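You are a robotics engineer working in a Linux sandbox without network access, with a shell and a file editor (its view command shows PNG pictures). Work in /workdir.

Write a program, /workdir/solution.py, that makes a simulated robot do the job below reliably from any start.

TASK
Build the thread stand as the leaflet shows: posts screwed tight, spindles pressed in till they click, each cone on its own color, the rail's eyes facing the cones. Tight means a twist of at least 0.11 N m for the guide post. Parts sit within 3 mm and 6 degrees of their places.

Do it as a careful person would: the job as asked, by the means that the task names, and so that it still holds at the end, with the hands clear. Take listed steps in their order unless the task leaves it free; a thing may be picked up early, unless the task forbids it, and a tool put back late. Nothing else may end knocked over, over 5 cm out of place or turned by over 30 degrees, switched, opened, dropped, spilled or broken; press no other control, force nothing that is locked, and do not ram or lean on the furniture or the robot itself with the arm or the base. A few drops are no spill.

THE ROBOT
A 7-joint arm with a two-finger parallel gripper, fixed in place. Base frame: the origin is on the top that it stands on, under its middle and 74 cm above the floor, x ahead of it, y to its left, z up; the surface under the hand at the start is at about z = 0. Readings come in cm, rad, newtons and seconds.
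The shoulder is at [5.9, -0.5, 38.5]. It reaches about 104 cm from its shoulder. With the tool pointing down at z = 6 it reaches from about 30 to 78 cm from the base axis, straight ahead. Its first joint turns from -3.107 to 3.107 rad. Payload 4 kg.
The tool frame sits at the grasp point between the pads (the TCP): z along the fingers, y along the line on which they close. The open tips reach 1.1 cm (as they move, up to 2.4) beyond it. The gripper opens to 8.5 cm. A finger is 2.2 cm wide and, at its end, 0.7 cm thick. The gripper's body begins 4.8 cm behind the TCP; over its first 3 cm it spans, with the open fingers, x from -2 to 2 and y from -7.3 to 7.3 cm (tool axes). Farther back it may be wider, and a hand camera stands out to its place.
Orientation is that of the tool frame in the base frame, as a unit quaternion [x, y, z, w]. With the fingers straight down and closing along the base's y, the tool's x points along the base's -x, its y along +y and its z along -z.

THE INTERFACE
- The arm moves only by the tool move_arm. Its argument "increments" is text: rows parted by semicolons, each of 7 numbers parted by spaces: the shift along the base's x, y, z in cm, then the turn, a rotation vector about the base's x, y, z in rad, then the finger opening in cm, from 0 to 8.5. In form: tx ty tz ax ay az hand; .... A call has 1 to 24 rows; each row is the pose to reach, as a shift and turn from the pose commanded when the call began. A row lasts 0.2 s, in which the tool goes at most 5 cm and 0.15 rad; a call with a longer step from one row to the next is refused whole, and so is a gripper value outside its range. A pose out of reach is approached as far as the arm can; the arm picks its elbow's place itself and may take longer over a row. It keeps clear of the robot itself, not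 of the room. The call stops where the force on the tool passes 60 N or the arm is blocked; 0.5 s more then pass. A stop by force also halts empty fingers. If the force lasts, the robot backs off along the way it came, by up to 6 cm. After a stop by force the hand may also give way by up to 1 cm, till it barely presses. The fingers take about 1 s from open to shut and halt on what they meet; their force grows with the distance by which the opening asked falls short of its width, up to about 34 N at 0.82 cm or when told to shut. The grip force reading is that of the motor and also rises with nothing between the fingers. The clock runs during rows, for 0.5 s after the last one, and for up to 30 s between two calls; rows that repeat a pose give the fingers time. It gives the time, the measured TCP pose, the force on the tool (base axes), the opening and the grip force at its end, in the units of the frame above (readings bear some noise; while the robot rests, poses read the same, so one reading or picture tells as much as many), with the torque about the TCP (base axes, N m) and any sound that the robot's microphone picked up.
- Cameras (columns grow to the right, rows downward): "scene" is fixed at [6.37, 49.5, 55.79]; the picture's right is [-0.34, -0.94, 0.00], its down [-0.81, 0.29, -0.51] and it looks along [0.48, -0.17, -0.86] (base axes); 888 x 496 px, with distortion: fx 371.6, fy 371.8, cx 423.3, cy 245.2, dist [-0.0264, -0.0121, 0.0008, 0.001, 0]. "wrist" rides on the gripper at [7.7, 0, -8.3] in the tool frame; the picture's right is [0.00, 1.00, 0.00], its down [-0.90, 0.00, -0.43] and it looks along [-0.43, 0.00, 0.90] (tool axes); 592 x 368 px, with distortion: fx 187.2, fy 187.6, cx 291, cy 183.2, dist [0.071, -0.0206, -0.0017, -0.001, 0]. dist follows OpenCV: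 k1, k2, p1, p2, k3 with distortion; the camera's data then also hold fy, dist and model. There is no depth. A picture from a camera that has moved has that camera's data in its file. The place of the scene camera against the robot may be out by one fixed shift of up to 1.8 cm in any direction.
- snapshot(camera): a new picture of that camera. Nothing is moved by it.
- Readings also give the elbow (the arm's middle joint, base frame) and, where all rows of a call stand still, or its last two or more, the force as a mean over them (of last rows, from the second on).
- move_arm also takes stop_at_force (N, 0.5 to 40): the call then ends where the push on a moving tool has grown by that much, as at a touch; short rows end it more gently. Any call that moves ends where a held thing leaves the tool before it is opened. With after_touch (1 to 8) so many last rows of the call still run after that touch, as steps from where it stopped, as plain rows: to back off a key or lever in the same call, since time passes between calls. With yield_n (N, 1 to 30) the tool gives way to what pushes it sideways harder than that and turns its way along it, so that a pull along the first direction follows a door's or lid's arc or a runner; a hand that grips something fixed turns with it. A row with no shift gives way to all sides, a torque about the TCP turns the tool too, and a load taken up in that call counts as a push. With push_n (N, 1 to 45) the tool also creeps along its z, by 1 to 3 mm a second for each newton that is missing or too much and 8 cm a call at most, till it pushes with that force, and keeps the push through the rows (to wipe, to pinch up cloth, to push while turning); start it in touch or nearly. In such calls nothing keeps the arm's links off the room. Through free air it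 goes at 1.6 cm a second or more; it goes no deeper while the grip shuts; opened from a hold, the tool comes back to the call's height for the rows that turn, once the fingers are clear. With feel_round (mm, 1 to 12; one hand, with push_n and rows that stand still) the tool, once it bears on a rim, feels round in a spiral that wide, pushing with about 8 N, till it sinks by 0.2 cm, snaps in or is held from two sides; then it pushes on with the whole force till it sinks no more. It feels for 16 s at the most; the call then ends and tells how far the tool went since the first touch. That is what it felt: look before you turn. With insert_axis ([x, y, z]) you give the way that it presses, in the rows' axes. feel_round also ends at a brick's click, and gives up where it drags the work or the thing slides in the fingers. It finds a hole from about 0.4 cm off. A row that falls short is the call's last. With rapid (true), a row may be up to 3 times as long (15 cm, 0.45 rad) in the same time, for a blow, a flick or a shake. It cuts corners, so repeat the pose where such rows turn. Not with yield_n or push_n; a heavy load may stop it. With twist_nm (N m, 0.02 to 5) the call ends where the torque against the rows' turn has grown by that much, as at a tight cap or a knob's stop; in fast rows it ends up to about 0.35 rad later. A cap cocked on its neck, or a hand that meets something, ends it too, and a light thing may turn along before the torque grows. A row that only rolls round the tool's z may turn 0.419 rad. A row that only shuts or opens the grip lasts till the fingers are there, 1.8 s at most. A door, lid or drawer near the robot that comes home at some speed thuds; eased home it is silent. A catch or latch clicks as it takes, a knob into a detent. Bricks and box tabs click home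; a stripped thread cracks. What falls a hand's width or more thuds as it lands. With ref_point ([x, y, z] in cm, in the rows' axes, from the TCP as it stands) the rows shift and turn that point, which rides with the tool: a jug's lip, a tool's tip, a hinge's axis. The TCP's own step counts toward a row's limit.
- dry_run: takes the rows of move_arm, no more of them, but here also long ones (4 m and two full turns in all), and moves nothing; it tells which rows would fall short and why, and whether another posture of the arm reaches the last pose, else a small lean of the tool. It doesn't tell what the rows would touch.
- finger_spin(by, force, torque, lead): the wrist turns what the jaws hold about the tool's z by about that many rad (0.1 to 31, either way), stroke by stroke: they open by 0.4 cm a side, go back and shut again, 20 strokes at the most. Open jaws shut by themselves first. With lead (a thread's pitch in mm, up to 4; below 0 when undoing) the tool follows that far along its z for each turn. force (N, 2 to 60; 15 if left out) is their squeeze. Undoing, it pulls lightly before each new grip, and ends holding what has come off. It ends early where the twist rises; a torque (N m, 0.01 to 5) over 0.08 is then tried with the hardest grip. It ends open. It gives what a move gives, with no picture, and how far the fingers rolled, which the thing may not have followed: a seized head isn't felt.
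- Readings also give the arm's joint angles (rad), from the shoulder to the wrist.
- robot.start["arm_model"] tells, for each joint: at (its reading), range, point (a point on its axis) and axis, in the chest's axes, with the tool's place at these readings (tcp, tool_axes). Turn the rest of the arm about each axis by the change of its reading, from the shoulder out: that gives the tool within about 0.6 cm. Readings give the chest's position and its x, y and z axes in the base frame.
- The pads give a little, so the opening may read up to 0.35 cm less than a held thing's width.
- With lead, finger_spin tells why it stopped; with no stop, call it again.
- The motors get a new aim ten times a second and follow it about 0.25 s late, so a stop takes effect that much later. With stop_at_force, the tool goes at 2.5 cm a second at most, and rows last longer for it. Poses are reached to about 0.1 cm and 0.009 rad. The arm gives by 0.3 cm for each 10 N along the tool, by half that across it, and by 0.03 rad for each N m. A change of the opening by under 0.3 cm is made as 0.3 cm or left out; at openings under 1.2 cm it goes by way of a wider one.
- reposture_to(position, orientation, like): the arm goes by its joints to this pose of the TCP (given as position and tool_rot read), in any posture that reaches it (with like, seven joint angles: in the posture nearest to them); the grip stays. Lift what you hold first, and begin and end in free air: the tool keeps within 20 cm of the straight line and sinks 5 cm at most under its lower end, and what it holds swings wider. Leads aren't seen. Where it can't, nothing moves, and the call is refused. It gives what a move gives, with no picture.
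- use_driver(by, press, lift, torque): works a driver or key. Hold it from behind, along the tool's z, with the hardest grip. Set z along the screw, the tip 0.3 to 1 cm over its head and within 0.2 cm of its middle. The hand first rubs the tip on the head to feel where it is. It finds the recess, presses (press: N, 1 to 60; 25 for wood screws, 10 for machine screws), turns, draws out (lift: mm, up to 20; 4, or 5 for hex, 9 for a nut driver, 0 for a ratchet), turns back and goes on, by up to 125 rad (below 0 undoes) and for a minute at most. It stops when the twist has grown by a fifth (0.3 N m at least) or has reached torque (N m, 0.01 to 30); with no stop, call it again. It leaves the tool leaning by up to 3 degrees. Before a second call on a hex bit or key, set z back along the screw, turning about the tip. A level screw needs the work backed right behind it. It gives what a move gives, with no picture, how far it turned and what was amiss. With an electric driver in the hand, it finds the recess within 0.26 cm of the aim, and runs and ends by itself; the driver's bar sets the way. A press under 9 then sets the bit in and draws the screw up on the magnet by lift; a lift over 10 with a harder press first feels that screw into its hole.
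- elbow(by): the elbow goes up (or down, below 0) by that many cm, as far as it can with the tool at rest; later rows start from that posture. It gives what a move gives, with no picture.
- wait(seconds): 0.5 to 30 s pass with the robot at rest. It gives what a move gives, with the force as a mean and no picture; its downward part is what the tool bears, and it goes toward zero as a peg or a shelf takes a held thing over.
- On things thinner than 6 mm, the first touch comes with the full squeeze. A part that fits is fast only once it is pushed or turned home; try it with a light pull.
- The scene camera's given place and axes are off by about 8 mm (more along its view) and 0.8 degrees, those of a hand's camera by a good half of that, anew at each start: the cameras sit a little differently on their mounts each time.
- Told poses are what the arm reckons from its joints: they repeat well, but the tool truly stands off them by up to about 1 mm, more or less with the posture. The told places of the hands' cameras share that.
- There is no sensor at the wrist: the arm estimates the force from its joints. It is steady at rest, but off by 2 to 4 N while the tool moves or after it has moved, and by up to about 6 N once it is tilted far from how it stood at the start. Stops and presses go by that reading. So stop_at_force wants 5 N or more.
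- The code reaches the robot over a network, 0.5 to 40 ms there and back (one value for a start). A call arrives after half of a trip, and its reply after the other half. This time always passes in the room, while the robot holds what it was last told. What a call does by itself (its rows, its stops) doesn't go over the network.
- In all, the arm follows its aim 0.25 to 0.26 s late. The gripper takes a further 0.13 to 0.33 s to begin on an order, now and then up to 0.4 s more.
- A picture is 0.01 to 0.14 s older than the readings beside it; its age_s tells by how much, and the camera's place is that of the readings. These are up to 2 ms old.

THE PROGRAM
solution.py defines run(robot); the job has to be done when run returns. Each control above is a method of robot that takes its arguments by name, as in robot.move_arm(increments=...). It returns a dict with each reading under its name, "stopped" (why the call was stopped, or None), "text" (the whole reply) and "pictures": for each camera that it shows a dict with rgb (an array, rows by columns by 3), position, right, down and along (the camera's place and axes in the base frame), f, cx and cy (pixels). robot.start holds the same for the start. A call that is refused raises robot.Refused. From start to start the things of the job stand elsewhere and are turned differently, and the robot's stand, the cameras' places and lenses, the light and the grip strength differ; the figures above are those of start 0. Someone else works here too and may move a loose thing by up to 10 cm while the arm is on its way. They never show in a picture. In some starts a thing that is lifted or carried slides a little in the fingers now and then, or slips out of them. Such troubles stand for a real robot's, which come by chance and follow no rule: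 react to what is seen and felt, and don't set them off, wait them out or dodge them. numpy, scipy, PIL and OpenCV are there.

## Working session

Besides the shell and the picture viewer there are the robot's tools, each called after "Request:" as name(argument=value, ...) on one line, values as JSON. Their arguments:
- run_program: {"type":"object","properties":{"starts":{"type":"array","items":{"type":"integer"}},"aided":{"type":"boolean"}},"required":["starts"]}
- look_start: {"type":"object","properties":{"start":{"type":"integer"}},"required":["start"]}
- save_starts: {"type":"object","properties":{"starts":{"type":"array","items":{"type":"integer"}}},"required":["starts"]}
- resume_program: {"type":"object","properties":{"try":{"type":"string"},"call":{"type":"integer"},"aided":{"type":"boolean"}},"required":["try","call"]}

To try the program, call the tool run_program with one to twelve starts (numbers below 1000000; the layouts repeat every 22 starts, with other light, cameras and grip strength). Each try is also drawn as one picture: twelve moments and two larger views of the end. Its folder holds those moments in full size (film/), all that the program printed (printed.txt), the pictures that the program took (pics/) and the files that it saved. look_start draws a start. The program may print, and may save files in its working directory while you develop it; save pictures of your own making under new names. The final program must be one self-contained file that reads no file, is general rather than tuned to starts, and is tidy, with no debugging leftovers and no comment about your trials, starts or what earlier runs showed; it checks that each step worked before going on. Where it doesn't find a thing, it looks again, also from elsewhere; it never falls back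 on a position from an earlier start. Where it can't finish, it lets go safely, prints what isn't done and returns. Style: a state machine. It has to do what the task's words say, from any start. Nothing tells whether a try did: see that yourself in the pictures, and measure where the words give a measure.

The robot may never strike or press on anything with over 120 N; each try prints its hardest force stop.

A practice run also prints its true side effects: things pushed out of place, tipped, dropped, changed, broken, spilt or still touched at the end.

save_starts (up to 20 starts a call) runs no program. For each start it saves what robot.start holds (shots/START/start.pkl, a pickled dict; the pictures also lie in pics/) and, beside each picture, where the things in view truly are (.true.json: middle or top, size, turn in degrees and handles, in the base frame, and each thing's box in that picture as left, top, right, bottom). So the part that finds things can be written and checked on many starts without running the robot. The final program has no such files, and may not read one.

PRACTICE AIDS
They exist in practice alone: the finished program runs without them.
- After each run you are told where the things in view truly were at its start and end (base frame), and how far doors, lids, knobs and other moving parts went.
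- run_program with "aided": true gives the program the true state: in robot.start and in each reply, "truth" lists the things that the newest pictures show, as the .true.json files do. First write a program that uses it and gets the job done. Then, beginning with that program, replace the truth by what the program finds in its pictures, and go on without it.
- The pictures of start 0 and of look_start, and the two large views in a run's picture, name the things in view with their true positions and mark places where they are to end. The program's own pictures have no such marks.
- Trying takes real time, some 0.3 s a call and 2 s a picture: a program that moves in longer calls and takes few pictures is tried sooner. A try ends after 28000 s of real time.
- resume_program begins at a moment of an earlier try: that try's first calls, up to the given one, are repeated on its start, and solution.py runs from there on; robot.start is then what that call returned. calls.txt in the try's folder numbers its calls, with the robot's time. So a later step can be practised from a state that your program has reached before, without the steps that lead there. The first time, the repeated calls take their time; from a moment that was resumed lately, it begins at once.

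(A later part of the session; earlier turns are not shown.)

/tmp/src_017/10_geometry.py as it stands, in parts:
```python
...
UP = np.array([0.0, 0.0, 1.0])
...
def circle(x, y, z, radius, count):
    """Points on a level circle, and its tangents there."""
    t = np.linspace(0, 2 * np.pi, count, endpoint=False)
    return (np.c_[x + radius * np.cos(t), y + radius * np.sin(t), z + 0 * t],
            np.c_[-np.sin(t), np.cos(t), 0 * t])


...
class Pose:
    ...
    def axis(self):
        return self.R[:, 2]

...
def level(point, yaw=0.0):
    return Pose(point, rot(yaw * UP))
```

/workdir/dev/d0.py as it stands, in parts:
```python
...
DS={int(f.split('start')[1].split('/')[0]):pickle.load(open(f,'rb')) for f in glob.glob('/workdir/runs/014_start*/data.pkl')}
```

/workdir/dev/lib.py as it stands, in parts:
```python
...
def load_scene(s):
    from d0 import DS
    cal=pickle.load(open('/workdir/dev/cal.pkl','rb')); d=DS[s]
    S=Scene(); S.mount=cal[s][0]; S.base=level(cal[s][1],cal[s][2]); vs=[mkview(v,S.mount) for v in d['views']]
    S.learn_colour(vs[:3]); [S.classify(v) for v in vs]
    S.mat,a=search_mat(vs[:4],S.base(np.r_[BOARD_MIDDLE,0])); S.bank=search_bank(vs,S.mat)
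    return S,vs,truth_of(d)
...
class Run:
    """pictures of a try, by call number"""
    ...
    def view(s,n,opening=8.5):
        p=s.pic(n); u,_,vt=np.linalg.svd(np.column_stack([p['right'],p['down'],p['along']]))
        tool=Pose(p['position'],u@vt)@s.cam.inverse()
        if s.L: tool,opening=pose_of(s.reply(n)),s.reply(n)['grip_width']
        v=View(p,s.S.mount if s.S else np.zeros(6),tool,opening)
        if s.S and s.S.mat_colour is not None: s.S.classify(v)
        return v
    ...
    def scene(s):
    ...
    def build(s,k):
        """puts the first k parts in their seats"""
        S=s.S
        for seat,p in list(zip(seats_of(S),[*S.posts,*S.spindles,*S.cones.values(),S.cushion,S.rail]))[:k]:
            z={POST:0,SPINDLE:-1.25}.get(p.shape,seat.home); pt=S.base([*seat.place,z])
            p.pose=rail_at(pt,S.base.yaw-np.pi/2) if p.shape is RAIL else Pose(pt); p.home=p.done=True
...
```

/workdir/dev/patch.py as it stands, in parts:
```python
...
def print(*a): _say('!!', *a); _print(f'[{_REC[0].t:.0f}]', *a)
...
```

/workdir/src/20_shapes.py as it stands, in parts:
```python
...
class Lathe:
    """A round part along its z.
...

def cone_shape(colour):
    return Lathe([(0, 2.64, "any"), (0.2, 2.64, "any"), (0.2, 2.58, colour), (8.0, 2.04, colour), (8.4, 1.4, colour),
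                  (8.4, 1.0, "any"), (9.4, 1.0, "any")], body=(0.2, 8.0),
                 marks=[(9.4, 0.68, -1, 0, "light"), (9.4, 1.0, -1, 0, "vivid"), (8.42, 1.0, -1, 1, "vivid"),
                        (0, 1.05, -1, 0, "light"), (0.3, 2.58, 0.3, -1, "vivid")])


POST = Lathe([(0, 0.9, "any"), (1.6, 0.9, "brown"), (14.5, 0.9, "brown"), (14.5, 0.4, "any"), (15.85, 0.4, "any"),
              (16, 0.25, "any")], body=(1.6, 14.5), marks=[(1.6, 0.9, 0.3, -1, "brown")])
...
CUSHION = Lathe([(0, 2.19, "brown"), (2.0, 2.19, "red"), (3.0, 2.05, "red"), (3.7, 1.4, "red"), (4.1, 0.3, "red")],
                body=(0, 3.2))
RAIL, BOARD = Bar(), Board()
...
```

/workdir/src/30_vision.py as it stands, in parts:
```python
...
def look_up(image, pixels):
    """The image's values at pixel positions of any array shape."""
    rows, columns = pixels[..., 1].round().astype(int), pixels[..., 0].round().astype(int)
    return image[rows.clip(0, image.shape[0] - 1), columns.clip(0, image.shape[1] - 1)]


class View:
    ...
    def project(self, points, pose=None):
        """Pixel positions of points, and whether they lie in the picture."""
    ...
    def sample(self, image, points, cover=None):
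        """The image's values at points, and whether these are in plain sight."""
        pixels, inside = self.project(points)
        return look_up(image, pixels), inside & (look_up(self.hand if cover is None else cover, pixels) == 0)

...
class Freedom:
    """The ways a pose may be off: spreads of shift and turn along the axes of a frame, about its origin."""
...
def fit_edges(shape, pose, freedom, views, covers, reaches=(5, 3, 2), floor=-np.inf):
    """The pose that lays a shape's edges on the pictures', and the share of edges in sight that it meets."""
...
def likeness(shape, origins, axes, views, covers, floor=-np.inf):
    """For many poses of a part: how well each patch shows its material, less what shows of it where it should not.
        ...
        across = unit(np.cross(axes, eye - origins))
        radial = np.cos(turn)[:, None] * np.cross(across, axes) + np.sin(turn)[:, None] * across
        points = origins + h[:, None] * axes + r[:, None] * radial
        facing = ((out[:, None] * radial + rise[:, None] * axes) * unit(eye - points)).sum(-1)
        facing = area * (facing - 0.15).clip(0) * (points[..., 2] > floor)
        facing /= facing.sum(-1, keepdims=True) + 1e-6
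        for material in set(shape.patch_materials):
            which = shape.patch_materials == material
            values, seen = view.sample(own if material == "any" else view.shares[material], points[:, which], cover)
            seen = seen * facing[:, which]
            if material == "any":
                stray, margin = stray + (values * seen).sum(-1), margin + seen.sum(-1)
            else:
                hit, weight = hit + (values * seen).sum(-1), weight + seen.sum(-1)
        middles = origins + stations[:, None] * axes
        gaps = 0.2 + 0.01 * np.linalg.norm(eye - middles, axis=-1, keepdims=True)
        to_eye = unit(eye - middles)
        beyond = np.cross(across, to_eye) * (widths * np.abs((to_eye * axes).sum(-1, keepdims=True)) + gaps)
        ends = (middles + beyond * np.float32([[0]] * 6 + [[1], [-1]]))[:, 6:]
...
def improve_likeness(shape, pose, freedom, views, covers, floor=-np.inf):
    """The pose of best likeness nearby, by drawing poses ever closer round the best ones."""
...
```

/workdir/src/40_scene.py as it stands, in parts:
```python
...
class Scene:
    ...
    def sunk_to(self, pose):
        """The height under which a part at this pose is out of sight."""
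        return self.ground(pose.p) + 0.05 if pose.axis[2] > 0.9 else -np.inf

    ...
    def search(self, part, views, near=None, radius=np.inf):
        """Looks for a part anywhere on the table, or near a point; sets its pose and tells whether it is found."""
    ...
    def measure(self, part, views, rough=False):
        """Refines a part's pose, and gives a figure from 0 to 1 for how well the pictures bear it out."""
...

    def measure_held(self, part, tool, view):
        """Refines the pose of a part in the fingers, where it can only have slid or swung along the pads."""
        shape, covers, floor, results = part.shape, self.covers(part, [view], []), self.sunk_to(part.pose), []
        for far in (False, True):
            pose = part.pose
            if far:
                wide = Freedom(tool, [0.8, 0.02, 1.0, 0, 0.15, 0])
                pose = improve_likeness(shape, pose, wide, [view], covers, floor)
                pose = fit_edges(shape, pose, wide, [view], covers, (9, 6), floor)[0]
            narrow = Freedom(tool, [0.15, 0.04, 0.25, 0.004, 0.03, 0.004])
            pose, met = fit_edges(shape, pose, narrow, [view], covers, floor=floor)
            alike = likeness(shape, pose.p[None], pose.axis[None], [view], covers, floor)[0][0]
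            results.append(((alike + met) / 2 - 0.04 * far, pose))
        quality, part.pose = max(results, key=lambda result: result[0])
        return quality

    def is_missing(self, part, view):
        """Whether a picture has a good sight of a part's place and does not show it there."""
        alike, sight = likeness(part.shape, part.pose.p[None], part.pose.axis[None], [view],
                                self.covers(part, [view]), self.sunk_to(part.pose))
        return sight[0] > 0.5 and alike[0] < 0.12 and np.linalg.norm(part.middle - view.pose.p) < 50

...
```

```bash
cd /workdir; cat dev/lib.py dev/patch.py; cat /tmp/p3.py /tmp/p4.py
```

```text
import sys,time,glob,pickle,json; sys.path.insert(0,'/workdir/dev')
for _f in sorted(glob.glob('/workdir/src/*.py')): exec(compile(open(_f).read(),_f,'exec'))
np.set_printoptions(suppress=True,precision=3,linewidth=200)
PAL=dict(mat=(120,130,150),wood=(230,190,130),carpet=(170,140,150),white=(255,255,255),pink=(255,0,200),yellow=(255,255,0),blue=(0,0,255),teal=(0,220,200),black=(0,0,0),brown=(110,50,0),red=(255,0,0))
def seg(v):
    im=sum(v.shares[k].astype(np.float32)[...,None]*PAL[k] for k in PAL)+np.maximum(1-sum(v.shares[k].astype(np.float32) for k in PAL),0)[...,None]*[0,255,0]
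    im[v.hand>0]=im[v.hand>0]*.5+[0,60,0]; return im
def mont(f,ims,cols=3,sc=1):
    ims=[cv2.resize(np.clip(i,0,255).astype(np.uint8),None,fx=sc,fy=sc,interpolation=cv2.INTER_AREA if sc<1 else cv2.INTER_CUBIC) for i in ims]
    h=max(i.shape[0] for i in ims); w=max(i.shape[1] for i in ims); ims=[np.pad(i,((0,h-i.shape[0]),(0,w-i.shape[1]),(0,0))) for i in ims]
    while len(ims)%cols: ims.append(ims[0]*0)
    cv2.imwrite(f,np.vstack([np.hstack(ims[i:i+cols]) for i in range(0,len(ims),cols)])[:,:,::-1])
def mkview(vv,mount=np.zeros(6)):
    l=vv['last']; return View(vv['pic'],mount,Pose(l['position'],Rotation.from_quat(l['tool_rot']).as_matrix()),l['grip_width'])
def truth_of(d):
    T={}
    for vv in d['views']+[d['start']]:
        for t in vv['truth']: T[t['name'],tuple(t['centre'])]=t
    return list(T.values())
def rgb(v): return v.light**(1/2.2)*255
def overlay(v,shape,pose,sc=4,pad=14,cover=None,floor=-9):
    pts=shape.edges(pose.local(v.pose.p))[0]; px,ok=v.project(pose(pts))
    if ok.sum()<3: return np.zeros((8,8,3))
    lo=np.maximum(px[ok].min(0)-pad,0).astype(int); hi=(px[ok].max(0)+pad).astype(int)
    im=cv2.resize(rgb(v)[lo[1]:hi[1],lo[0]:hi[0]],None,fx=sc,fy=sc,interpolation=cv2.INTER_CUBIC).clip(0,255).astype(np.uint8)
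    for q in px[ok]: cv2.circle(im,tuple(((q-lo+.5)*sc).astype(int)),1,(0,255,0),-1)
    for q in v.find_edges(shape,pose,v.hand if cover is None else cover,2,floor)[1]: cv2.circle(im,tuple(((q-lo+.5)*sc).astype(int)),1,(255,0,0),-1)
    return im
def load_scene(s):
    from d0 import DS
    cal=pickle.load(open('/workdir/dev/cal.pkl','rb')); d=DS[s]
    S=Scene(); S.mount=cal[s][0]; S.base=level(cal[s][1],cal[s][2]); vs=[mkview(v,S.mount) for v in d['views']]
    S.learn_colour(vs[:3]); [S.classify(v) for v in vs]
    S.mat,a=search_mat(vs[:4],S.base(np.r_[BOARD_MIDDLE,0])); S.bank=search_bank(vs,S.mat)
    return S,vs,truth_of(d)
def load_log(run):
    L=pickle.load(open(f'/workdir/runs/{run}/log.pkl','rb')); return L
def pose_of(r): return Pose(r['position'],Rotation.from_quat(r['tool_rot']).as_matrix())
def log_view(L,n,mount,cam='wrist'):
    p=dict(L[n][2]['pictures'][cam]); p['rgb']=cv2.imdecode(p['rgb'],1)
    k=n
    while not (isinstance(L[k][2],dict) and 'position' in L[k][2]): k-=1
    return View(p,mount,pose_of(L[k][2]),L[k][2]['grip_width']) if cam=='wrist' else View(p,np.zeros(6))
class Run:
    """pictures of a try, by call number"""
    def __init__(s,run):
        s.d=f'/workdir/runs/{run}'; s.calls={int(l.split()[0]):(float(l.split()[1]),l.split()[3]) for l in open(s.d+'/calls.txt') if l.split()[0].isdigit()}
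        files=sorted(glob.glob(s.d+'/pics/*.png'),key=lambda f:int(f.split('/')[-1].split('_')[0]))[2:]
        s.files=dict(zip([n for n,c in s.calls.items() if c[1]=='snapshot'],files))
        s.start=int(run.split('start')[1]); s.L=None
        import os
        if os.path.exists(s.d+'/log.pkl'): s.L=pickle.load(open(s.d+'/log.pkl','rb')); st=s.L[0][2]
        else: st=pickle.load(open(f'/workdir/shots/{s.start}/start.pkl','rb'))
        w=st['pictures']['wrist']; u,_,vt=np.linalg.svd(np.column_stack([w['right'],w['down'],w['along']]))
        s.cam=pose_of(st).inverse()@Pose(w['position'],u@vt); s.S=None
    def pic(s,n):
        p=json.load(open(s.files[n][:-4]+'.json')); p['rgb']=cv2.imread(s.files[n])[:,:,::-1]; return p
    def reply(s,n):
        while not (isinstance(s.L[n][2],dict) and 'position' in s.L[n][2]): n-=1
        return s.L[n][2]
    def view(s,n,opening=8.5):
        p=s.pic(n); u,_,vt=np.linalg.svd(np.column_stack([p['right'],p['down'],p['along']]))
        tool=Pose(p['position'],u@vt)@s.cam.inverse()
        if s.L: tool,opening=pose_of(s.reply(n)),s.reply(n)['grip_width']
        v=View(p,s.S.mount if s.S else np.zeros(6),tool,opening)
        if s.S and s.S.mat_colour is not None: s.S.classify(v)
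        return v
    def near(s,t0,t1=None): return [n for n in s.files if t0<=s.calls[n][0]<=(t1 or t0+1)]
    def scene(s):
        import os
        S=s.S=Scene(); ns=[n for n in s.files if 'wrist' in s.files[n]][:10]; vs=[s.view(n) for n in ns]; f=s.d+'/scene.pkl'
        if os.path.exists(f):
            d=pickle.load(open(f,'rb')); S.mount,S.mat_colour=d['mount'],d['mc']; S.base,S.mat=Pose(*d['base']),Pose(*d['mat']); S.bank=Bank(S.mat,*d['bank'])
            for p,q in zip(S.parts,d['parts']): p.pose=Pose(*q)
        else:
            S.base=search_base(vs[:1],vs[0].pose([0,0,40]),35)[0]; S.learn_colour(vs[:6]); [S.classify(v) for v in vs]
            S.mount,S.base,m=calibrate(vs,S.base); S.mat=search_mat(vs[:6],S.base([*BOARD_MIDDLE,0]))[0]; S.bank=search_bank(vs[:6],S.mat)
            for p in S.parts: S.search(p,vs[:6])
            pickle.dump(dict(mount=S.mount,mc=S.mat_colour,base=(S.base.p,S.base.R),mat=(S.mat.p,S.mat.R),bank=(S.bank.stations,S.bank.clear),parts=[(p.pose.p,p.pose.R) for p in S.parts]),open(f,'wb'))
        S.add_holder(S.posts); S.add_holder(S.spindles); S.surveyed=True
        return S
    def build(s,k):
        """puts the first k parts in their seats"""
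        S=s.S
        for seat,p in list(zip(seats_of(S),[*S.posts,*S.spindles,*S.cones.values(),S.cushion,S.rail]))[:k]:
            z={POST:0,SPINDLE:-1.25}.get(p.shape,seat.home); pt=S.base([*seat.place,z])
            p.pose=rail_at(pt,S.base.yaw-np.pi/2) if p.shape is RAIL else Pose(pt); p.home=p.done=True
    def sheet(s,ns,f='/workdir/v/a.png',cols=3,sc=.72):
        ims=[]
        for n in ns:
            im=s.pic(n)['rgb'].copy(); cv2.putText(im,f'#{n} t={s.calls[n][0]:.0f}',(5,22),0,.7,(255,255,0),2); ims.append(im)
        mont(f,ims,cols,sc)


# ================= DEV ONLY =================
import pickle as _pk, time as _tm
np.set_printoptions(suppress=True, precision=2, linewidth=200)
_LIMIT = 1300
_NM = {'post': 'guide post', 'spindle': 'cone spindle', 'cone': 'quilting cone', 'pincushion': 'round pincushion', 'rail': 'thread guide rail'}
class _Out(Exception): pass
class _Rec:
    def __init__(s, r):
        s.r = r; s.Refused = r.Refused; s.start = r.start; s.log = [('start', {}, s.slim(r.start))]; s.truth = []; s.n = 0; s.job = None; s.t = 0; s.real = {}; s.text = []
    def slim(s, d):
        d = dict(d)
        if d.get('pictures'): d['pictures'] = {k: {**v, 'rgb': None} for k, v in d['pictures'].items()}
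        return d
    def __getattr__(s, name):
        def call(**kw):
            s.n += 1; t0 = _tm.time()
            if s.t > _LIMIT: raise _Out
            try: r = getattr(s.r, name)(**kw)
            except s.Refused as e:
                s.log.append((name, kw, str(e))); _say('   REFUSED', name, str(e)[:200]); raise
            s.real[name] = s.real.get(name, 0) + _tm.time() - t0
            s.log.append((name, kw, s.slim(r))); s.t = r.get('time_s') or s.t
            if name == 'snapshot': s.truth = r.get('truth') or []
            elif name == 'dry_run':
                if 'fall short' in r['text']: _say(f'   #{s.n} dry', r['text'][:160])
            elif r['stopped'] or r.get('heard') or len(kw) > 1 or abs(r['contact_force'][2]) > 7 or name != 'move_arm':
                o = {k[:6]: v for k, v in kw.items() if k not in ('increments', 'insert_axis')}
                _say(f'   #{s.n}', name[:6], o, r['position'], 'F', r['contact_force'], 'w', r['grip_width'], (r['stopped'] or '')[:60], r.get('heard') or '', r.get('fingers rolled') or '')
            return r
        return call
_LINES = []; _print = print
def _say(*a): _LINES.append(' '.join(map(str, a)))
def print(*a): _say('!!', *a); _print(f'[{_REC[0].t:.0f}]', *a)
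_REC = [None]
def _err(p):
    if p.pose is None: return 'none'
    c = p.middle + (p.pose.R[:, 0] * 1.05 if p.shape is RAIL else 0)
    T = [t for t in _REC[0].truth if t['name'] == _NM[p.name.split()[-1]]]
    tilt = np.arccos(np.clip(p.pose.axis[2], -1, 1)) / DEG
    if not T: return f'at {c} tilt {tilt:.1f}'
    t = min(T, key=lambda t: np.linalg.norm(c - t['centre']))
    return f"at {c} err {c - t['centre']} tilt {tilt:.1f}/{t.get('tilt')}" + (f" yaw {bearing(p.pose.axis) / DEG:.1f}/{t.get('yaw')}" if tilt > 45 else '')
def _wrap(cls, name, after):
    f = getattr(cls, name)
    def g(*a, **k):
        r = f(*a, **k); after(r, *a, **k); return r
    g.__name__ = name; setattr(cls, name, g)
def _patch():
    depth = [0]
    for n in [n for n in vars(Job) if not n.startswith('_') and n not in ('run', 'height', 'find_parts', 'withdraw', 'measure_in_hand')]:
        def mk(f, n):
            def g(s, *a):
                _say(f'== {n} #{_REC[0].n} t={_REC[0].t:.0f} {s.part.name if s.part else ""} q={np.round(s.arm.joints, 1)[2:]}'); return f(s, *a)
            g.__name__ = n; return g
        setattr(Job, n, mk(getattr(Job, n), n))
    f0 = Scene.search
    def srch(s, p, *a, **k):
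        depth[0] += 1; r = f0(s, p, *a, **k); depth[0] -= 1; _say('   search', p.name, r, _err(p)); return r
    Scene.search = srch
    _wrap(Scene, 'measure', lambda r, s, p, v, rough=False: depth[0] or _say(f'   measure #{_REC[0].n} {p.name} q={r:.2f}', _err(p)))
    _wrap(Scene, 'measure_held', lambda r, s, p, t, v: _say(f'   held #{_REC[0].n} q={r:.2f} slid', t.local(p.middle) - _REC[0].job.arm.grip(UP * p.shape.length / 2), rotvec((t.inverse() @ p.pose).R @ _REC[0].job.arm.grip.R.T) / DEG, _err(p)))
    def tb(r, s, v):
        T = [t for t in _REC[0].truth if 'base' in t['name']]
        _say('   base', r, s.base.p, f'{s.base.yaw / DEG:.2f}', T and s.base([*BOARD_MIDDLE, -.7]) - T[0]['centre'])
    _wrap(Scene, 'track_base', tb)
    _wrap(Scene, 'is_missing', lambda r, s, p, v: r and _say('   missing', p.name, _err(p)))
    _wrap(Job, 'calibrate_closely', lambda r, s: tb(list(map(float, np.round(s.scene.mount, 4))), s.scene, 0))
    _wrap(Job, 'make_plan', lambda r, s: _say(f'   plan roll {s.arm.roll(s.plan.pick) / DEG:.0f} tilt {tilt_of(s.plan.pick) / DEG:.0f} hold {s.plan.grip.inverse().p}', s.plan.goal and f'-> seated {s.plan.seated} {s.plan.goal.p} roll {s.arm.roll(s.plan.goal @ s.plan.grip.inverse()) / DEG:.0f} tilt {tilt_of(s.plan.goal @ s.plan.grip.inverse()) / DEG:.0f}'))
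    _wrap(Job, 'sink', lambda r, s: _say(f'   sunk -> {r.__name__} h={s.height():.2f} off', s.scene.base.local(s.part.pose.p)[:2] - s.seat.place))
    _wrap(Job, 'accept', lambda r, s: _print(f'{s.part.name.split()[0][:5]}@{_REC[0].t:.0f}', end=' '))
def run(robot):
    if _REC[0] is None: _patch()
    rec = _REC[0] = _Rec(robot); job = rec.job = Job(rec); t0 = _tm.time(); del _LINES[:]
    try: job.run()
    except _Out: _print('OUT OF TIME')
    finally:
        if type(robot).__name__ != 'World':
            _pk.dump(rec.log, open('log.pkl', 'wb')); open('trace.txt', 'w').write('\n'.join(_LINES))
        _print(f'real {_tm.time() - t0:.0f}s cpu {_tm.process_time():.0f}s calls {rec.n} robot {rec.t:.0f}', {k: int(v) for k, v in rec.real.items()})
exec(open('/workdir/dev/lib.py').read())
R=Run('017_start5'); S=R.scene(); R.build(5); ims=[]
def held(n,col,pitch,h=6.3):
    v=R.view(n,4.5); p=S.cones[col]; p.pose=v.tool@tool_at(h*UP,0,pitch*DEG).inverse(); nom=p.pose
    ims.append(overlay(v,p.shape,nom,3,10,S.covers(p,[v],[])[0])); q=S.measure_held(p,v.tool,v); ims.append(overlay(v,p.shape,p.pose,3,10,S.covers(p,[v],[])[0]))
    print(n,col,f'tilt {tilt_of(v.tool)/DEG:.1f} q {q:.2f}',v.tool.local(p.pose.p)-v.tool.local(nom.p),rotvec(v.tool.R.T@p.pose.R@nom.R.T@v.tool.R)/DEG)
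held(154,"pink",28); held(214,'pink',0); held(231,'yellow',0)
for n,col,xy in ((182,'pink',(50.1,36.7)),(220,'pink',(50.1,36.7)),(237,'yellow',(44.6,42.5)),(242,'yellow',(44.6,42.5))):
    v=R.view(n,6); p=S.cones[col]; p.pose=nom=Pose([*xy,S.base.p[2]]); ims.append(overlay(v,p.shape,nom,4,10,S.covers(p,[v],[])[0])); q=S.measure(p,[v]); ims.append(overlay(v,p.shape,p.pose,4,10,S.covers(p,[v],[])[0]))
    print(n,col,f'q {q:.2f}',p.pose.p-nom.p,p.pose.axis,likeness(p.shape,nom.p[None],nom.axis[None],[v],S.covers(p,[v])))
mont('/workdir/v/a.png',ims,4)
exec(open('/workdir/dev/lib.py').read())
def ov(v,shape,pose,sc=2):
    im=cv2.resize(rgb(v),None,fx=sc,fy=sc,interpolation=cv2.INTER_CUBIC).clip(0,255).astype(np.uint8)
    pts=shape.edges(pose.local(v.pose.p))[0]; px,ok=v.project(pose(pts))
    for q in px[ok]: cv2.circle(im,tuple(((q+.5)*sc).astype(int)),1,(0,0,255),-1)
    for q in v.find_edges(shape,pose,v.hand,2)[1]: cv2.circle(im,tuple(((q+.5)*sc).astype(int)),1,(255,0,0),-1)
    c=int(px[ok][:,0].mean()*sc); return im[:,max(c-130,0):c+130]
ims=[]
for run,ns,hs in (('017_start1',[(404,3.7),(409,8.5),(413,8.5),(417,4.2)],[389,394,398,401]),('017_start8',[(406,3.7),(411,8.5),(415,8.5)],[398,400,403])):
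    R=Run(run); S=R.scene(); R.build(10); p=S.rail; nom=p.pose
    for n,w in ns:
        v=R.view(n,w); p.pose=nom; ims.append(ov(v,RAIL,nom))
        for rough in (0,1):
            p.pose=nom; q=S.measure(p,[v],rough); print(run,n,f'q {q:.2f}',(S.base.local(p.pose(RAIL.hole_centres))-S.base.local(nom(RAIL.hole_centres))).ravel(),(S.base.inverse()@p.pose).R[:,0])
    for n in hs:
        v=R.view(n,2.4); way=np.sign(v.tool.R[:,0]@nom.axis); hold=Pose(UP*11.6,rot(np.pi/2*UP)@DOWN@rot([0,way*np.pi/2,0]))
        for turn in (90,270):
          for way in (-1,1):
            h=Pose(UP*11.6,rot(turn*DEG*UP)@DOWN@rot([0,way*np.pi/2,0]))@Pose([-2.7,0,-1.9])
            if np.linalg.norm(rotvec((nom@h).R@v.tool.R.T))<.5: p.pose=g=v.tool@h.inverse()
        q=S.measure_held(p,v.tool,v); print(run,n,f'held q {q:.2f}',v.tool.local(p.middle),rotvec(v.tool.R.T@p.pose.R@g.R.T@v.tool.R)/DEG,(S.base.local(p.pose(RAIL.hole_centres))-S.base.local(nom(RAIL.hole_centres))).ravel())
        if n in (389,401,403): ims.append(ov(v,RAIL,p.pose))
mont('/workdir/v/a.png',ims,5)
```

```bash
cd /workdir; python3 - <<'E'
import re
f='src/20_shapes.py'; s=open(f).read()
a=s.index('def cone_shape'); b=s.index('POST = Lathe')
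s=s[:a]+'''def cone_shape(colour):
    return Lathe([(0, 2.68, "any"), (0.3, 2.68, "any"), (0.3, 2.38, "any"), (0.76, 2.58, colour), (7.96, 2.05, colour),
                  (8.39, 1.8, colour), (8.69, 0.95, "any"), (9.4, 0.95, "any")], body=(0.76, 8.0),
                 marks=[(9.4, 0.64, -1, 0, "light"), (9.4, 0.95, -1, 0, "vivid"), (8.71, 0.95, -1, 1, "vivid"),
                        (0, 1.05, -1, 0, "light"), (0.76, 2.58, 0.3, -1, "vivid")])


'''+s[b:]
open(f,'w').write(s)
E
export OMP_NUM_THREADS=1; python3 /tmp/p3.py; ls runs | tail -20; ls runs/017_start5
```

```text
154 pink tilt 28.1 q 0.52 [-0.236  0.082 -0.043] [ 0.112 -0.567  0.06 ]
214 pink tilt 0.4 q 0.40 [-1.107 -0.155  0.886] [ 0.304 -0.503  0.032]
231 yellow tilt 0.4 q 0.75 [-0.137  0.033 -0.031] [ 0.147  0.035 -0.   ]
182 pink q 0.20 [0.133 0.109 0.007] [ 0. -0.  1.] (array([0.4]), array([0.094]))
220 pink q 0.59 [0.144 0.014 0.007] [0. 0. 1.] (array([0.531]), array([0.329]))
237 yellow q 0.44 [0.079 0.017 0.01 ] [ 0. -0.  1.] (array([0.526]), array([0.236]))
242 yellow q 0.20 [0.101 0.02  0.01 ] [0. 0. 1.] (array([0.459]), array([0.091]))
012_start5
013_start5
014_start0
014_start1
014_start12
014_start15
014_start17
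014_start18
014_start2
014_start23
014_start26
014_start31
014_start33
014_start8
015_start8
016_start8
017_start1
017_start2
017_start5
017_start8
calls.txt
film
film.png
pics
printed.txt
scene.pkl
solution.py
```

View /workdir/v/a.png

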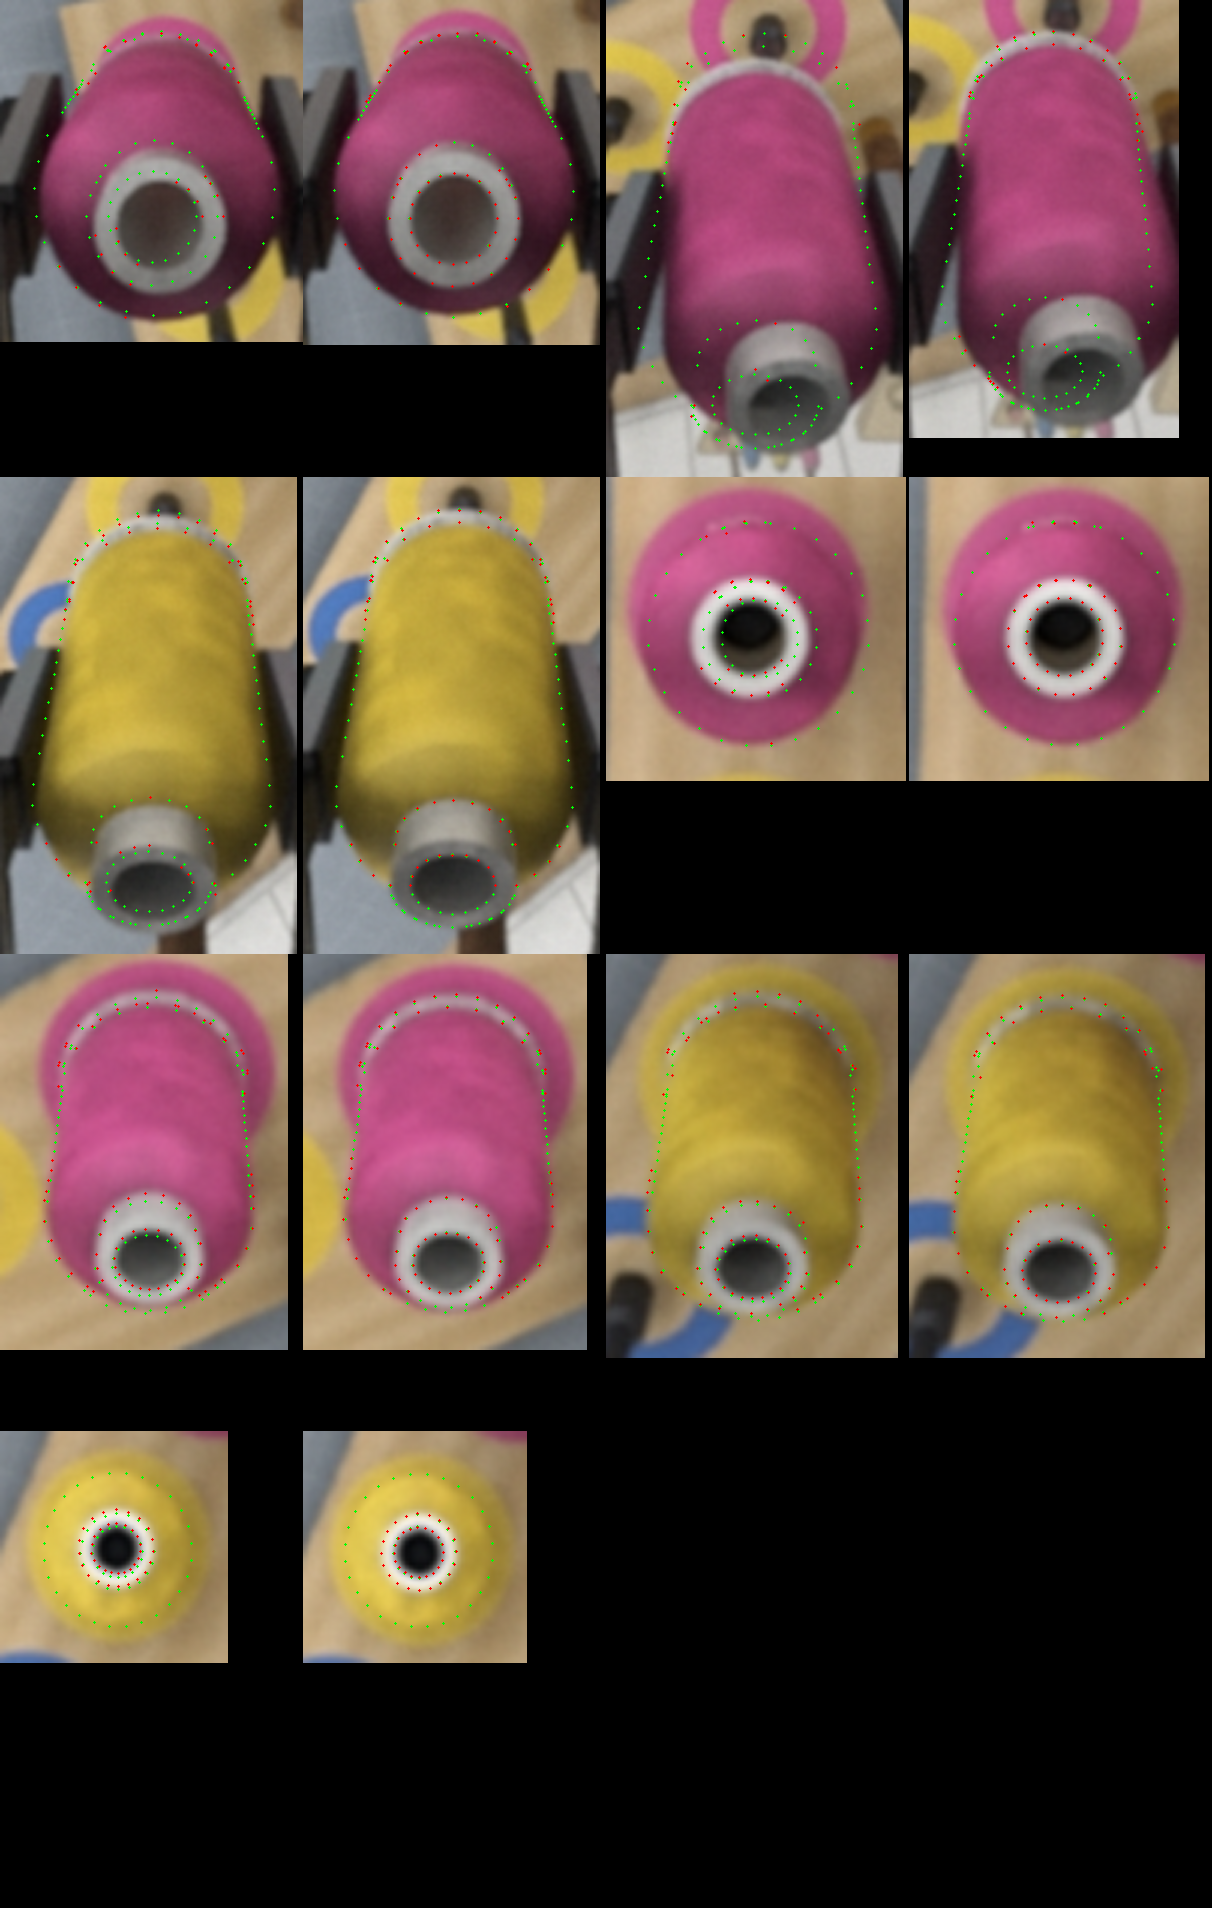

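```bash
cd /workdir; python3 - <<'E'
f='src/30_vision.py'; s=open(f).read()
old='''            values, seen = view.sample(own if material == "any" else view.shares[material], points[:, which], cover)
            seen = seen * facing[:, which]
'''
new='''            pixels, inside = view.project(points[:, which])
            values = look_up(own if material == "any" else view.shares[material], pixels)
            seen = inside * facing[:, which] * np.float32([1, 0.35, 0])[look_up(cover, pixels)]
'''
assert old in s; s=s.replace(old,new); open(f,'w').write(s)
f='src/40_scene.py'; s=open(f).read()
a=s.index('    def measure_held'); b=s.index('    def is_missing')
s=s[:a]+'''    def measure_held(self, part, tool, view):
        """Refines the pose of a part in the fingers: it may have slid or swung along the pads, and a cone may rock."""
        shape, covers, floor, results = part.shape, self.covers(part, [view], []), self.sunk_to(part.pose), []
        pads = tool @ Pose(1.5 * UP)
        rock, sway = 0.05 if part in self.cones.values() else 0.004, 0.01 if shape is CUSHION else 0.15
        for far in (False, True):
            pose = part.pose
            if far:
                wide = Freedom(pads, [0.8, 0.02, 1.0, rock, sway, 0])
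                pose = improve_likeness(shape, pose, wide, [view], covers, floor)
                pose = fit_edges(shape, pose, wide, [view], covers, (9, 6), floor)[0]
            narrow = Freedom(pads, [0.15, 0.04, 0.25, rock / 2, sway / 5, 0.004])
            pose, met = fit_edges(shape, pose, narrow, [view], covers, floor=floor)
            alike = likeness(shape, pose.p[None], pose.axis[None], [view], covers, floor)[0][0]
            results.append(((alike + met) / 2 - 0.04 * far, pose))
        quality, part.pose = max(results, key=lambda result: result[0])
        return quality

'''+s[b:]
open(f,'w').write(s)
E
export OMP_NUM_THREADS=1; python3 /tmp/p3.py; cp v/a.png v/b.png; python3 /tmp/p4.py; cat runs/017_start8/printed.txt | tail -30
```

```text
154 pink tilt 28.1 q 0.52 [-0.234  0.044 -0.037] [ 0.446 -0.526 -0.028]
214 pink tilt 0.4 q 0.68 [-0.858 -0.333  0.084] [ 5.133 -3.852  0.246]
231 yellow tilt 0.4 q 0.75 [-0.134  0.014 -0.029] [ 0.295  0.062 -0.   ]
182 pink q 0.51 [0.133 0.109 0.007] [ 0. -0.  1.] (array([0.378]), array([0.246]))
220 pink q 0.68 [0.144 0.014 0.007] [0. 0. 1.] (array([0.53]), array([0.404]))
237 yellow q 0.65 [0.079 0.017 0.01 ] [ 0. -0.  1.] (array([0.58]), array([0.349]))
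242 yellow q 0.00 [0.101 0.02  0.01 ] [0. 0. 1.] (array([0.234]), array([0.249]))
017_start1 404 q 0.78 [ 0.036 -0.018 -0.164  0.036  0.051 -0.045] [-0.003 -1.     0.002]
017_start1 404 q 0.78 [-0.878 -0.02  -0.246 -0.876  0.065  0.036] [0.004 1.    0.001]
017_start1 409 q 0.80 [-0.078 -0.057  0.264 -0.077  0.009  0.181] [-0.003 -1.    -0.001]
017_start1 409 q 0.84 [-0.41  -0.006  0.991 -0.365 -0.029 -0.358] [ 0.001 -1.     0.   ]
017_start1 413 q 0.85 [-0.045 -0.12  -0.009 -0.044 -0.006 -0.192] [-0.005 -1.    -0.011]
017_start1 413 q 0.85 [-0.045 -0.12  -0.009 -0.044 -0.006 -0.191] [-0.005 -1.    -0.011]
017_start1 417 q 0.82 [ 0.066 -0.004 -0.196  0.067  0.047 -0.021] [-0.003 -1.    -0.002]
017_start1 417 q 0.82 [ 0.115  0.001 -0.238  0.117  0.052  0.021] [0.003 1.    0.009]
017_start1 389 held q 0.75 [ 2.896 -0.057  2.072] [-0.001 -0.413  0.122] [0.094 0.017 3.114 0.096 0.151 3.347]
017_start1 394 held q 0.80 [ 2.809 -0.041  1.963] [-0.01   1.128  0.125] [ 0.027  0.072  1.573  0.029 -0.005  1.318]
017_start1 398 held q 0.80 [ 2.799 -0.042  1.97 ] [-0.011  1.148  0.112] [ 0.023  0.011  1.145  0.025 -0.039  0.858]
017_start1 401 held q 0.79 [ 2.835 -0.044  1.949] [-0.006 -0.12   0.086] [ 0.072 -0.044  0.012  0.073 -0.025  0.208]
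017_start8 406 q 0.78 [ 0.004 -0.071 -0.006  0.004 -0.047 -0.067] [-0.001 -1.     0.001]
017_start8 406 q 0.78 [ 0.003 -0.072 -0.005  0.004 -0.047 -0.059] [ 0.001  1.    -0.002]
017_start8 411 q 0.85 [ 0.048  0.024 -0.177  0.048 -0.001 -0.147] [ 0.001 -1.    -0.014]
017_start8 411 q 0.85 [ 0.082  0.04  -0.253  0.082  0.044 -0.294] [0.    1.    0.014]
017_start8 415 q 0.84 [-0.168  0.067 -0.253 -0.166 -0.05   0.045] [ 0.006 -1.    -0.   ]
017_start8 415 q 0.84 [-0.172  0.13  -0.427 -0.162 -0.098  0.173] [ 0.012 -1.     0.013]
017_start8 398 held q 0.73 [2.516 0.056 1.809] [0.018 0.363 0.101] [-0.038 -0.031  3.383 -0.038  0.036  3.53 ]
017_start8 400 held q 0.75 [2.518 0.062 1.825] [0.016 0.301 0.129] [ 0.003 -3.172  3.331  0.004 -3.106  3.465]
017_start8 403 held q 0.71 [2.52  0.042 1.822] [0.017 0.523 0.075] [-0.012 -0.073  0.047 -0.011 -0.035  0.244]
guide@220 guide@368 spind@395 spind@423 [436] carry: the spindle slipped out of the fingers
[485] the spindle has slid in the fingers, or the base has moved
spind@555 [582] the pink cone is not plainly in its seat
[593] the pink cone is not where it was
pink@608 [639] the yellow cone is not plainly in its seat
yello@696 [728] the blue cone is not plainly in its seat
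blue@747 pincu@773 rail@801 [806] the yellow cone is not plainly in its seat
[878] the yellow cone is not where it was
[1070] Not done: the yellow cone on its spindle
real 5015s cpu 183s calls 679 robot 1070 {'snapshot': 181, 'dry_run': 507, 'move_arm': 3016, 'finger_spin': 1083}
```

View /workdir/v/a.png

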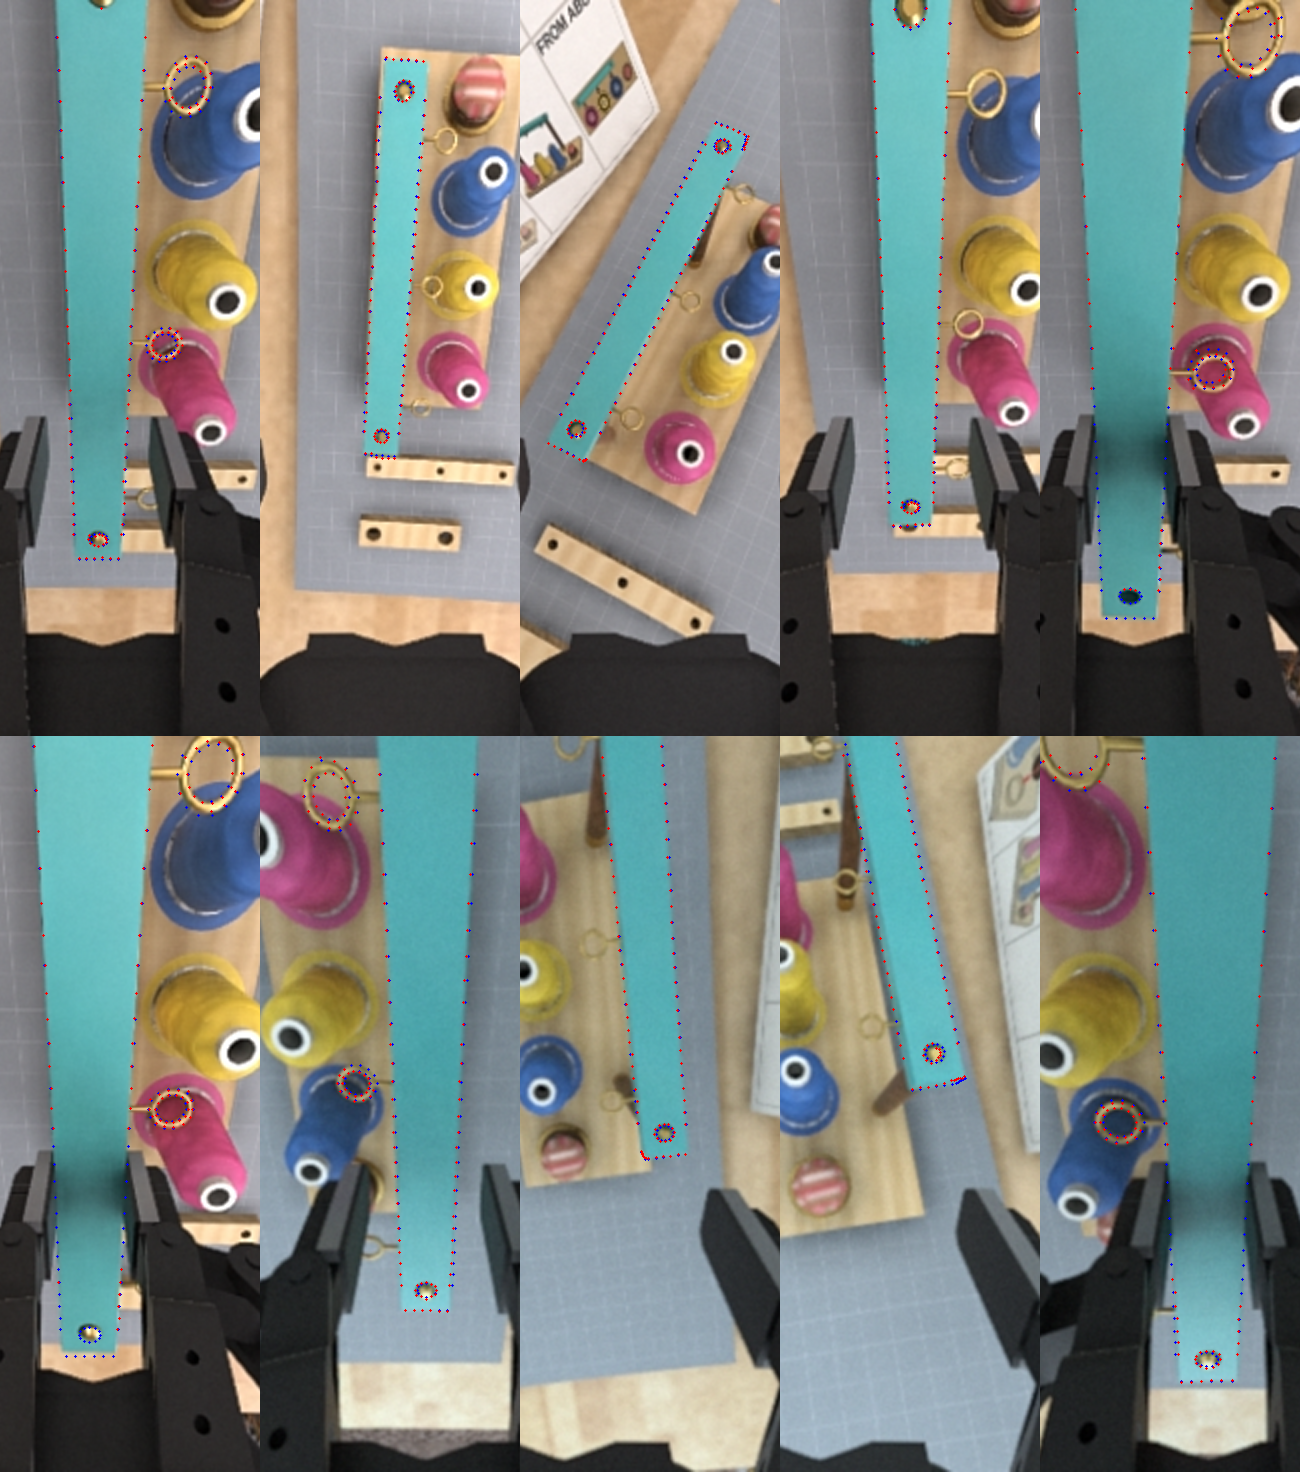

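```bash
cd /workdir; cat dev/d0.py dev/mkworld.py; cat > /tmp/e1.py <<'E'
exec(open('/workdir/dev/lib.py').read())
def ridge(trial,views):
    best=0
    tot=[]
    for view in views:
        vals=[]
        for r in (0.15,0.6,1.05):
            pts=np.vstack([circle(2.6,h,0,r,12)[0] for h in RAIL.eyes])[:,[0,2,1]]
            vals.append(view.sample(view.colour,trial(pts)))
        (a,o1),(b,o2),(c,o3)=vals
        w=np.array([1,1,0.5])
        tot.append((np.sqrt((((b-a)*w)*((b-c)*w)).sum(-1).clip(0))*o1*o2*o3).sum())
    return sum(tot)
def old(trial,views):
    wire = np.vstack([circle(2.6, h, 0, 0.6, 12)[0] for h in RAIL.eyes])[:, [0, 2, 1]]
    beside = wire + 4.1 * UP * np.where(wire[:, 2:] < RAIL.length / 2, 1, -1)
    total = 0.0
    for view in views:
        warm = cv2.blur(view.colour[..., 0] - view.colour[..., 1], (3, 3))
        (on, ok), (off, ok_too) = (view.sample(warm, trial(points)) for points in (wire, beside))
        total += ((on - off) * ok * ok_too).sum()
    return total
F=level([0,0,0],np.pi)
def show(tag,pose,views): print(tag,'ridge %.1f %.1f  old %.1f %.1f'%(ridge(pose,views),ridge(pose@F,views),old(pose,views),old(pose@F,views)))
for run,ns in (('017_start1',[(404,3.7),(409,8.5),(413,8.5),(417,4.2)]),('017_start8',[(406,3.7),(411,8.5),(415,8.5)])):
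    R=Run(run); S=R.scene(); vs=[R.view(n) for n in [n for n in R.files if 'wrist' in R.files[n]][:6]]; show(run+' survey',S.rail.pose,vs)
    for v in vs: show('    one',S.rail.pose,[v])
    R.build(10); p=S.rail; nom=p.pose
    for n,w in ns:
        v=R.view(n,w); p.pose=nom; S.measure(p,[v]); show(f'{run} {n}',p.pose,[v])
from d0 import DS
for s in DS:
    S,vs,T=load_scene(s); S.search(S.rail,vs[:6]); show(s,S.rail.pose,vs[:6]); show('   3',S.rail.pose,vs[:3])
E
OMP_NUM_THREADS=1 python3 /tmp/e1.py
```

```text
import pickle,glob,numpy as np,cv2
DS={int(f.split('start')[1].split('/')[0]):pickle.load(open(f,'rb')) for f in glob.glob('/workdir/runs/014_start*/data.pkl')}
import sys; sys.path.insert(0,'/workdir/dev')
from lib import *
from d0 import DS
NM = {'post': 'guide post', 'spindle': 'cone spindle', 'cone': 'quilting cone', 'pincushion': 'round pincushion', 'rail': 'thread guide rail'}
for s in sorted(DS):
    S,vs,T=load_scene(s); t0=time.time(); out=[]
    for p in S.parts:
        S.search(p,vs[:5])
    S.add_holder(S.posts); S.add_holder(S.spindles)
    for p in S.parts:
        if p.pose is None: S.search(p,vs)
        if p.pose is None: out.append(p.name+' NONE'); continue
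        q=S.measure(p,vs[:5]); c=p.middle+(p.pose.R[:,0]*1.05 if p.shape is RAIL else 0)
        e=min(np.linalg.norm(c-t['centre']) for t in T if t['name']==NM[p.name.split()[-1]]); out.append(f'{p.name[:3]} {q:.2f}/{e:.2f}')
    print(s,f'{time.time()-t0:.0f}s',' '.join(out),flush=True)
    st={k:v for k,v in pickle.load(open(f'/workdir/shots/{s}/start.pkl','rb')).items() if k not in('pictures','truth')}
    pickle.dump(dict(base=(S.base.p,S.base.R),mat=(S.mat.p,S.mat.R),bank=(S.bank.stations,S.bank.clear),parts=[(p.pose.p,p.pose.R) for p in S.parts],start=st),open(f'/workdir/dev/world{s}.pkl','wb'))
017_start1 survey ridge 21.6 0.4  old 43.3 -0.3
    one ridge 3.5 0.0  old 7.2 -0.1
    one ridge 4.0 0.1  old 7.6 -0.0
    one ridge 4.9 0.0  old 7.9 0.0
    one ridge 3.7 0.1  old 6.8 -0.1
    one ridge 3.3 0.1  old 7.4 -0.1
    one ridge 2.2 0.1  old 6.4 -0.0
017_start1 404 ridge 10.6 0.0  old -2.8 -0.0
017_start1 409 ridge 2.5 0.1  old 8.0 -0.2
017_start1 413 ridge 3.2 0.2  old 1.0 -0.1
017_start1 417 ridge 9.2 0.1  old -1.0 0.1
017_start8 survey ridge 12.0 0.4  old 38.7 0.3
    one ridge 2.4 0.1  old 6.6 0.1
    one ridge 2.0 0.1  old 6.4 0.1
    one ridge 4.3 0.1  old 8.2 0.0
    one ridge 1.8 0.1  old 4.5 0.1
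    one ridge 1.3 0.1  old 7.0 0.1
    one ridge 0.2 0.0  old 5.9 -0.0
017_start8 406 ridge 11.0 0.2  old -6.0 -0.0
017_start8 411 ridge 2.1 0.1  old -0.5 0.1
017_start8 415 ridge 3.3 0.1  old 2.4 -0.2
18 ridge 7.0 0.4  old 18.3 0.1
   3 ridge 0.2 0.1  old 5.9 0.1
1 ridge 29.2 0.2  old 48.9 -0.4
   3 ridge 10.6 0.1  old 22.0 -0.2
17 ridge 27.8 0.3  old 59.1 0.4
   3 ridge 11.6 0.2  old 27.4 0.3
8 ridge 25.3 0.4  old 46.7 0.5
   3 ridge 9.9 0.2  old 21.4 0.4
23 ridge 28.5 0.2  old 47.4 0.1
   3 ridge 10.6 0.1  old 21.5 0.1
2 ridge 24.8 0.3  old 44.6 2.9
   3 ridge 11.7 0.1  old 21.2 0.4
31 ridge 30.1 1.4  old 58.3 5.5
   3 ridge 10.3 0.7  old 26.6 2.8
33 ridge 25.9 0.3  old 41.0 -0.2
   3 ridge 11.0 0.2  old 22.5 -0.0
15 ridge 21.5 2.3  old 37.9 -0.3
   3 ridge 9.2 1.6  old 24.4 0.2
0 ridge 6.9 0.9  old 39.2 7.2
   3 ridge 5.7 0.5  old 22.2 3.4
12 ridge 19.3 0.9  old 48.3 -0.1
   3 ridge 5.1 0.4  old 22.1 0.0
26 ridge 19.9 0.3  old 48.3 -0.7
   3 ridge 6.4 0.2  old 21.5 -0.3
```

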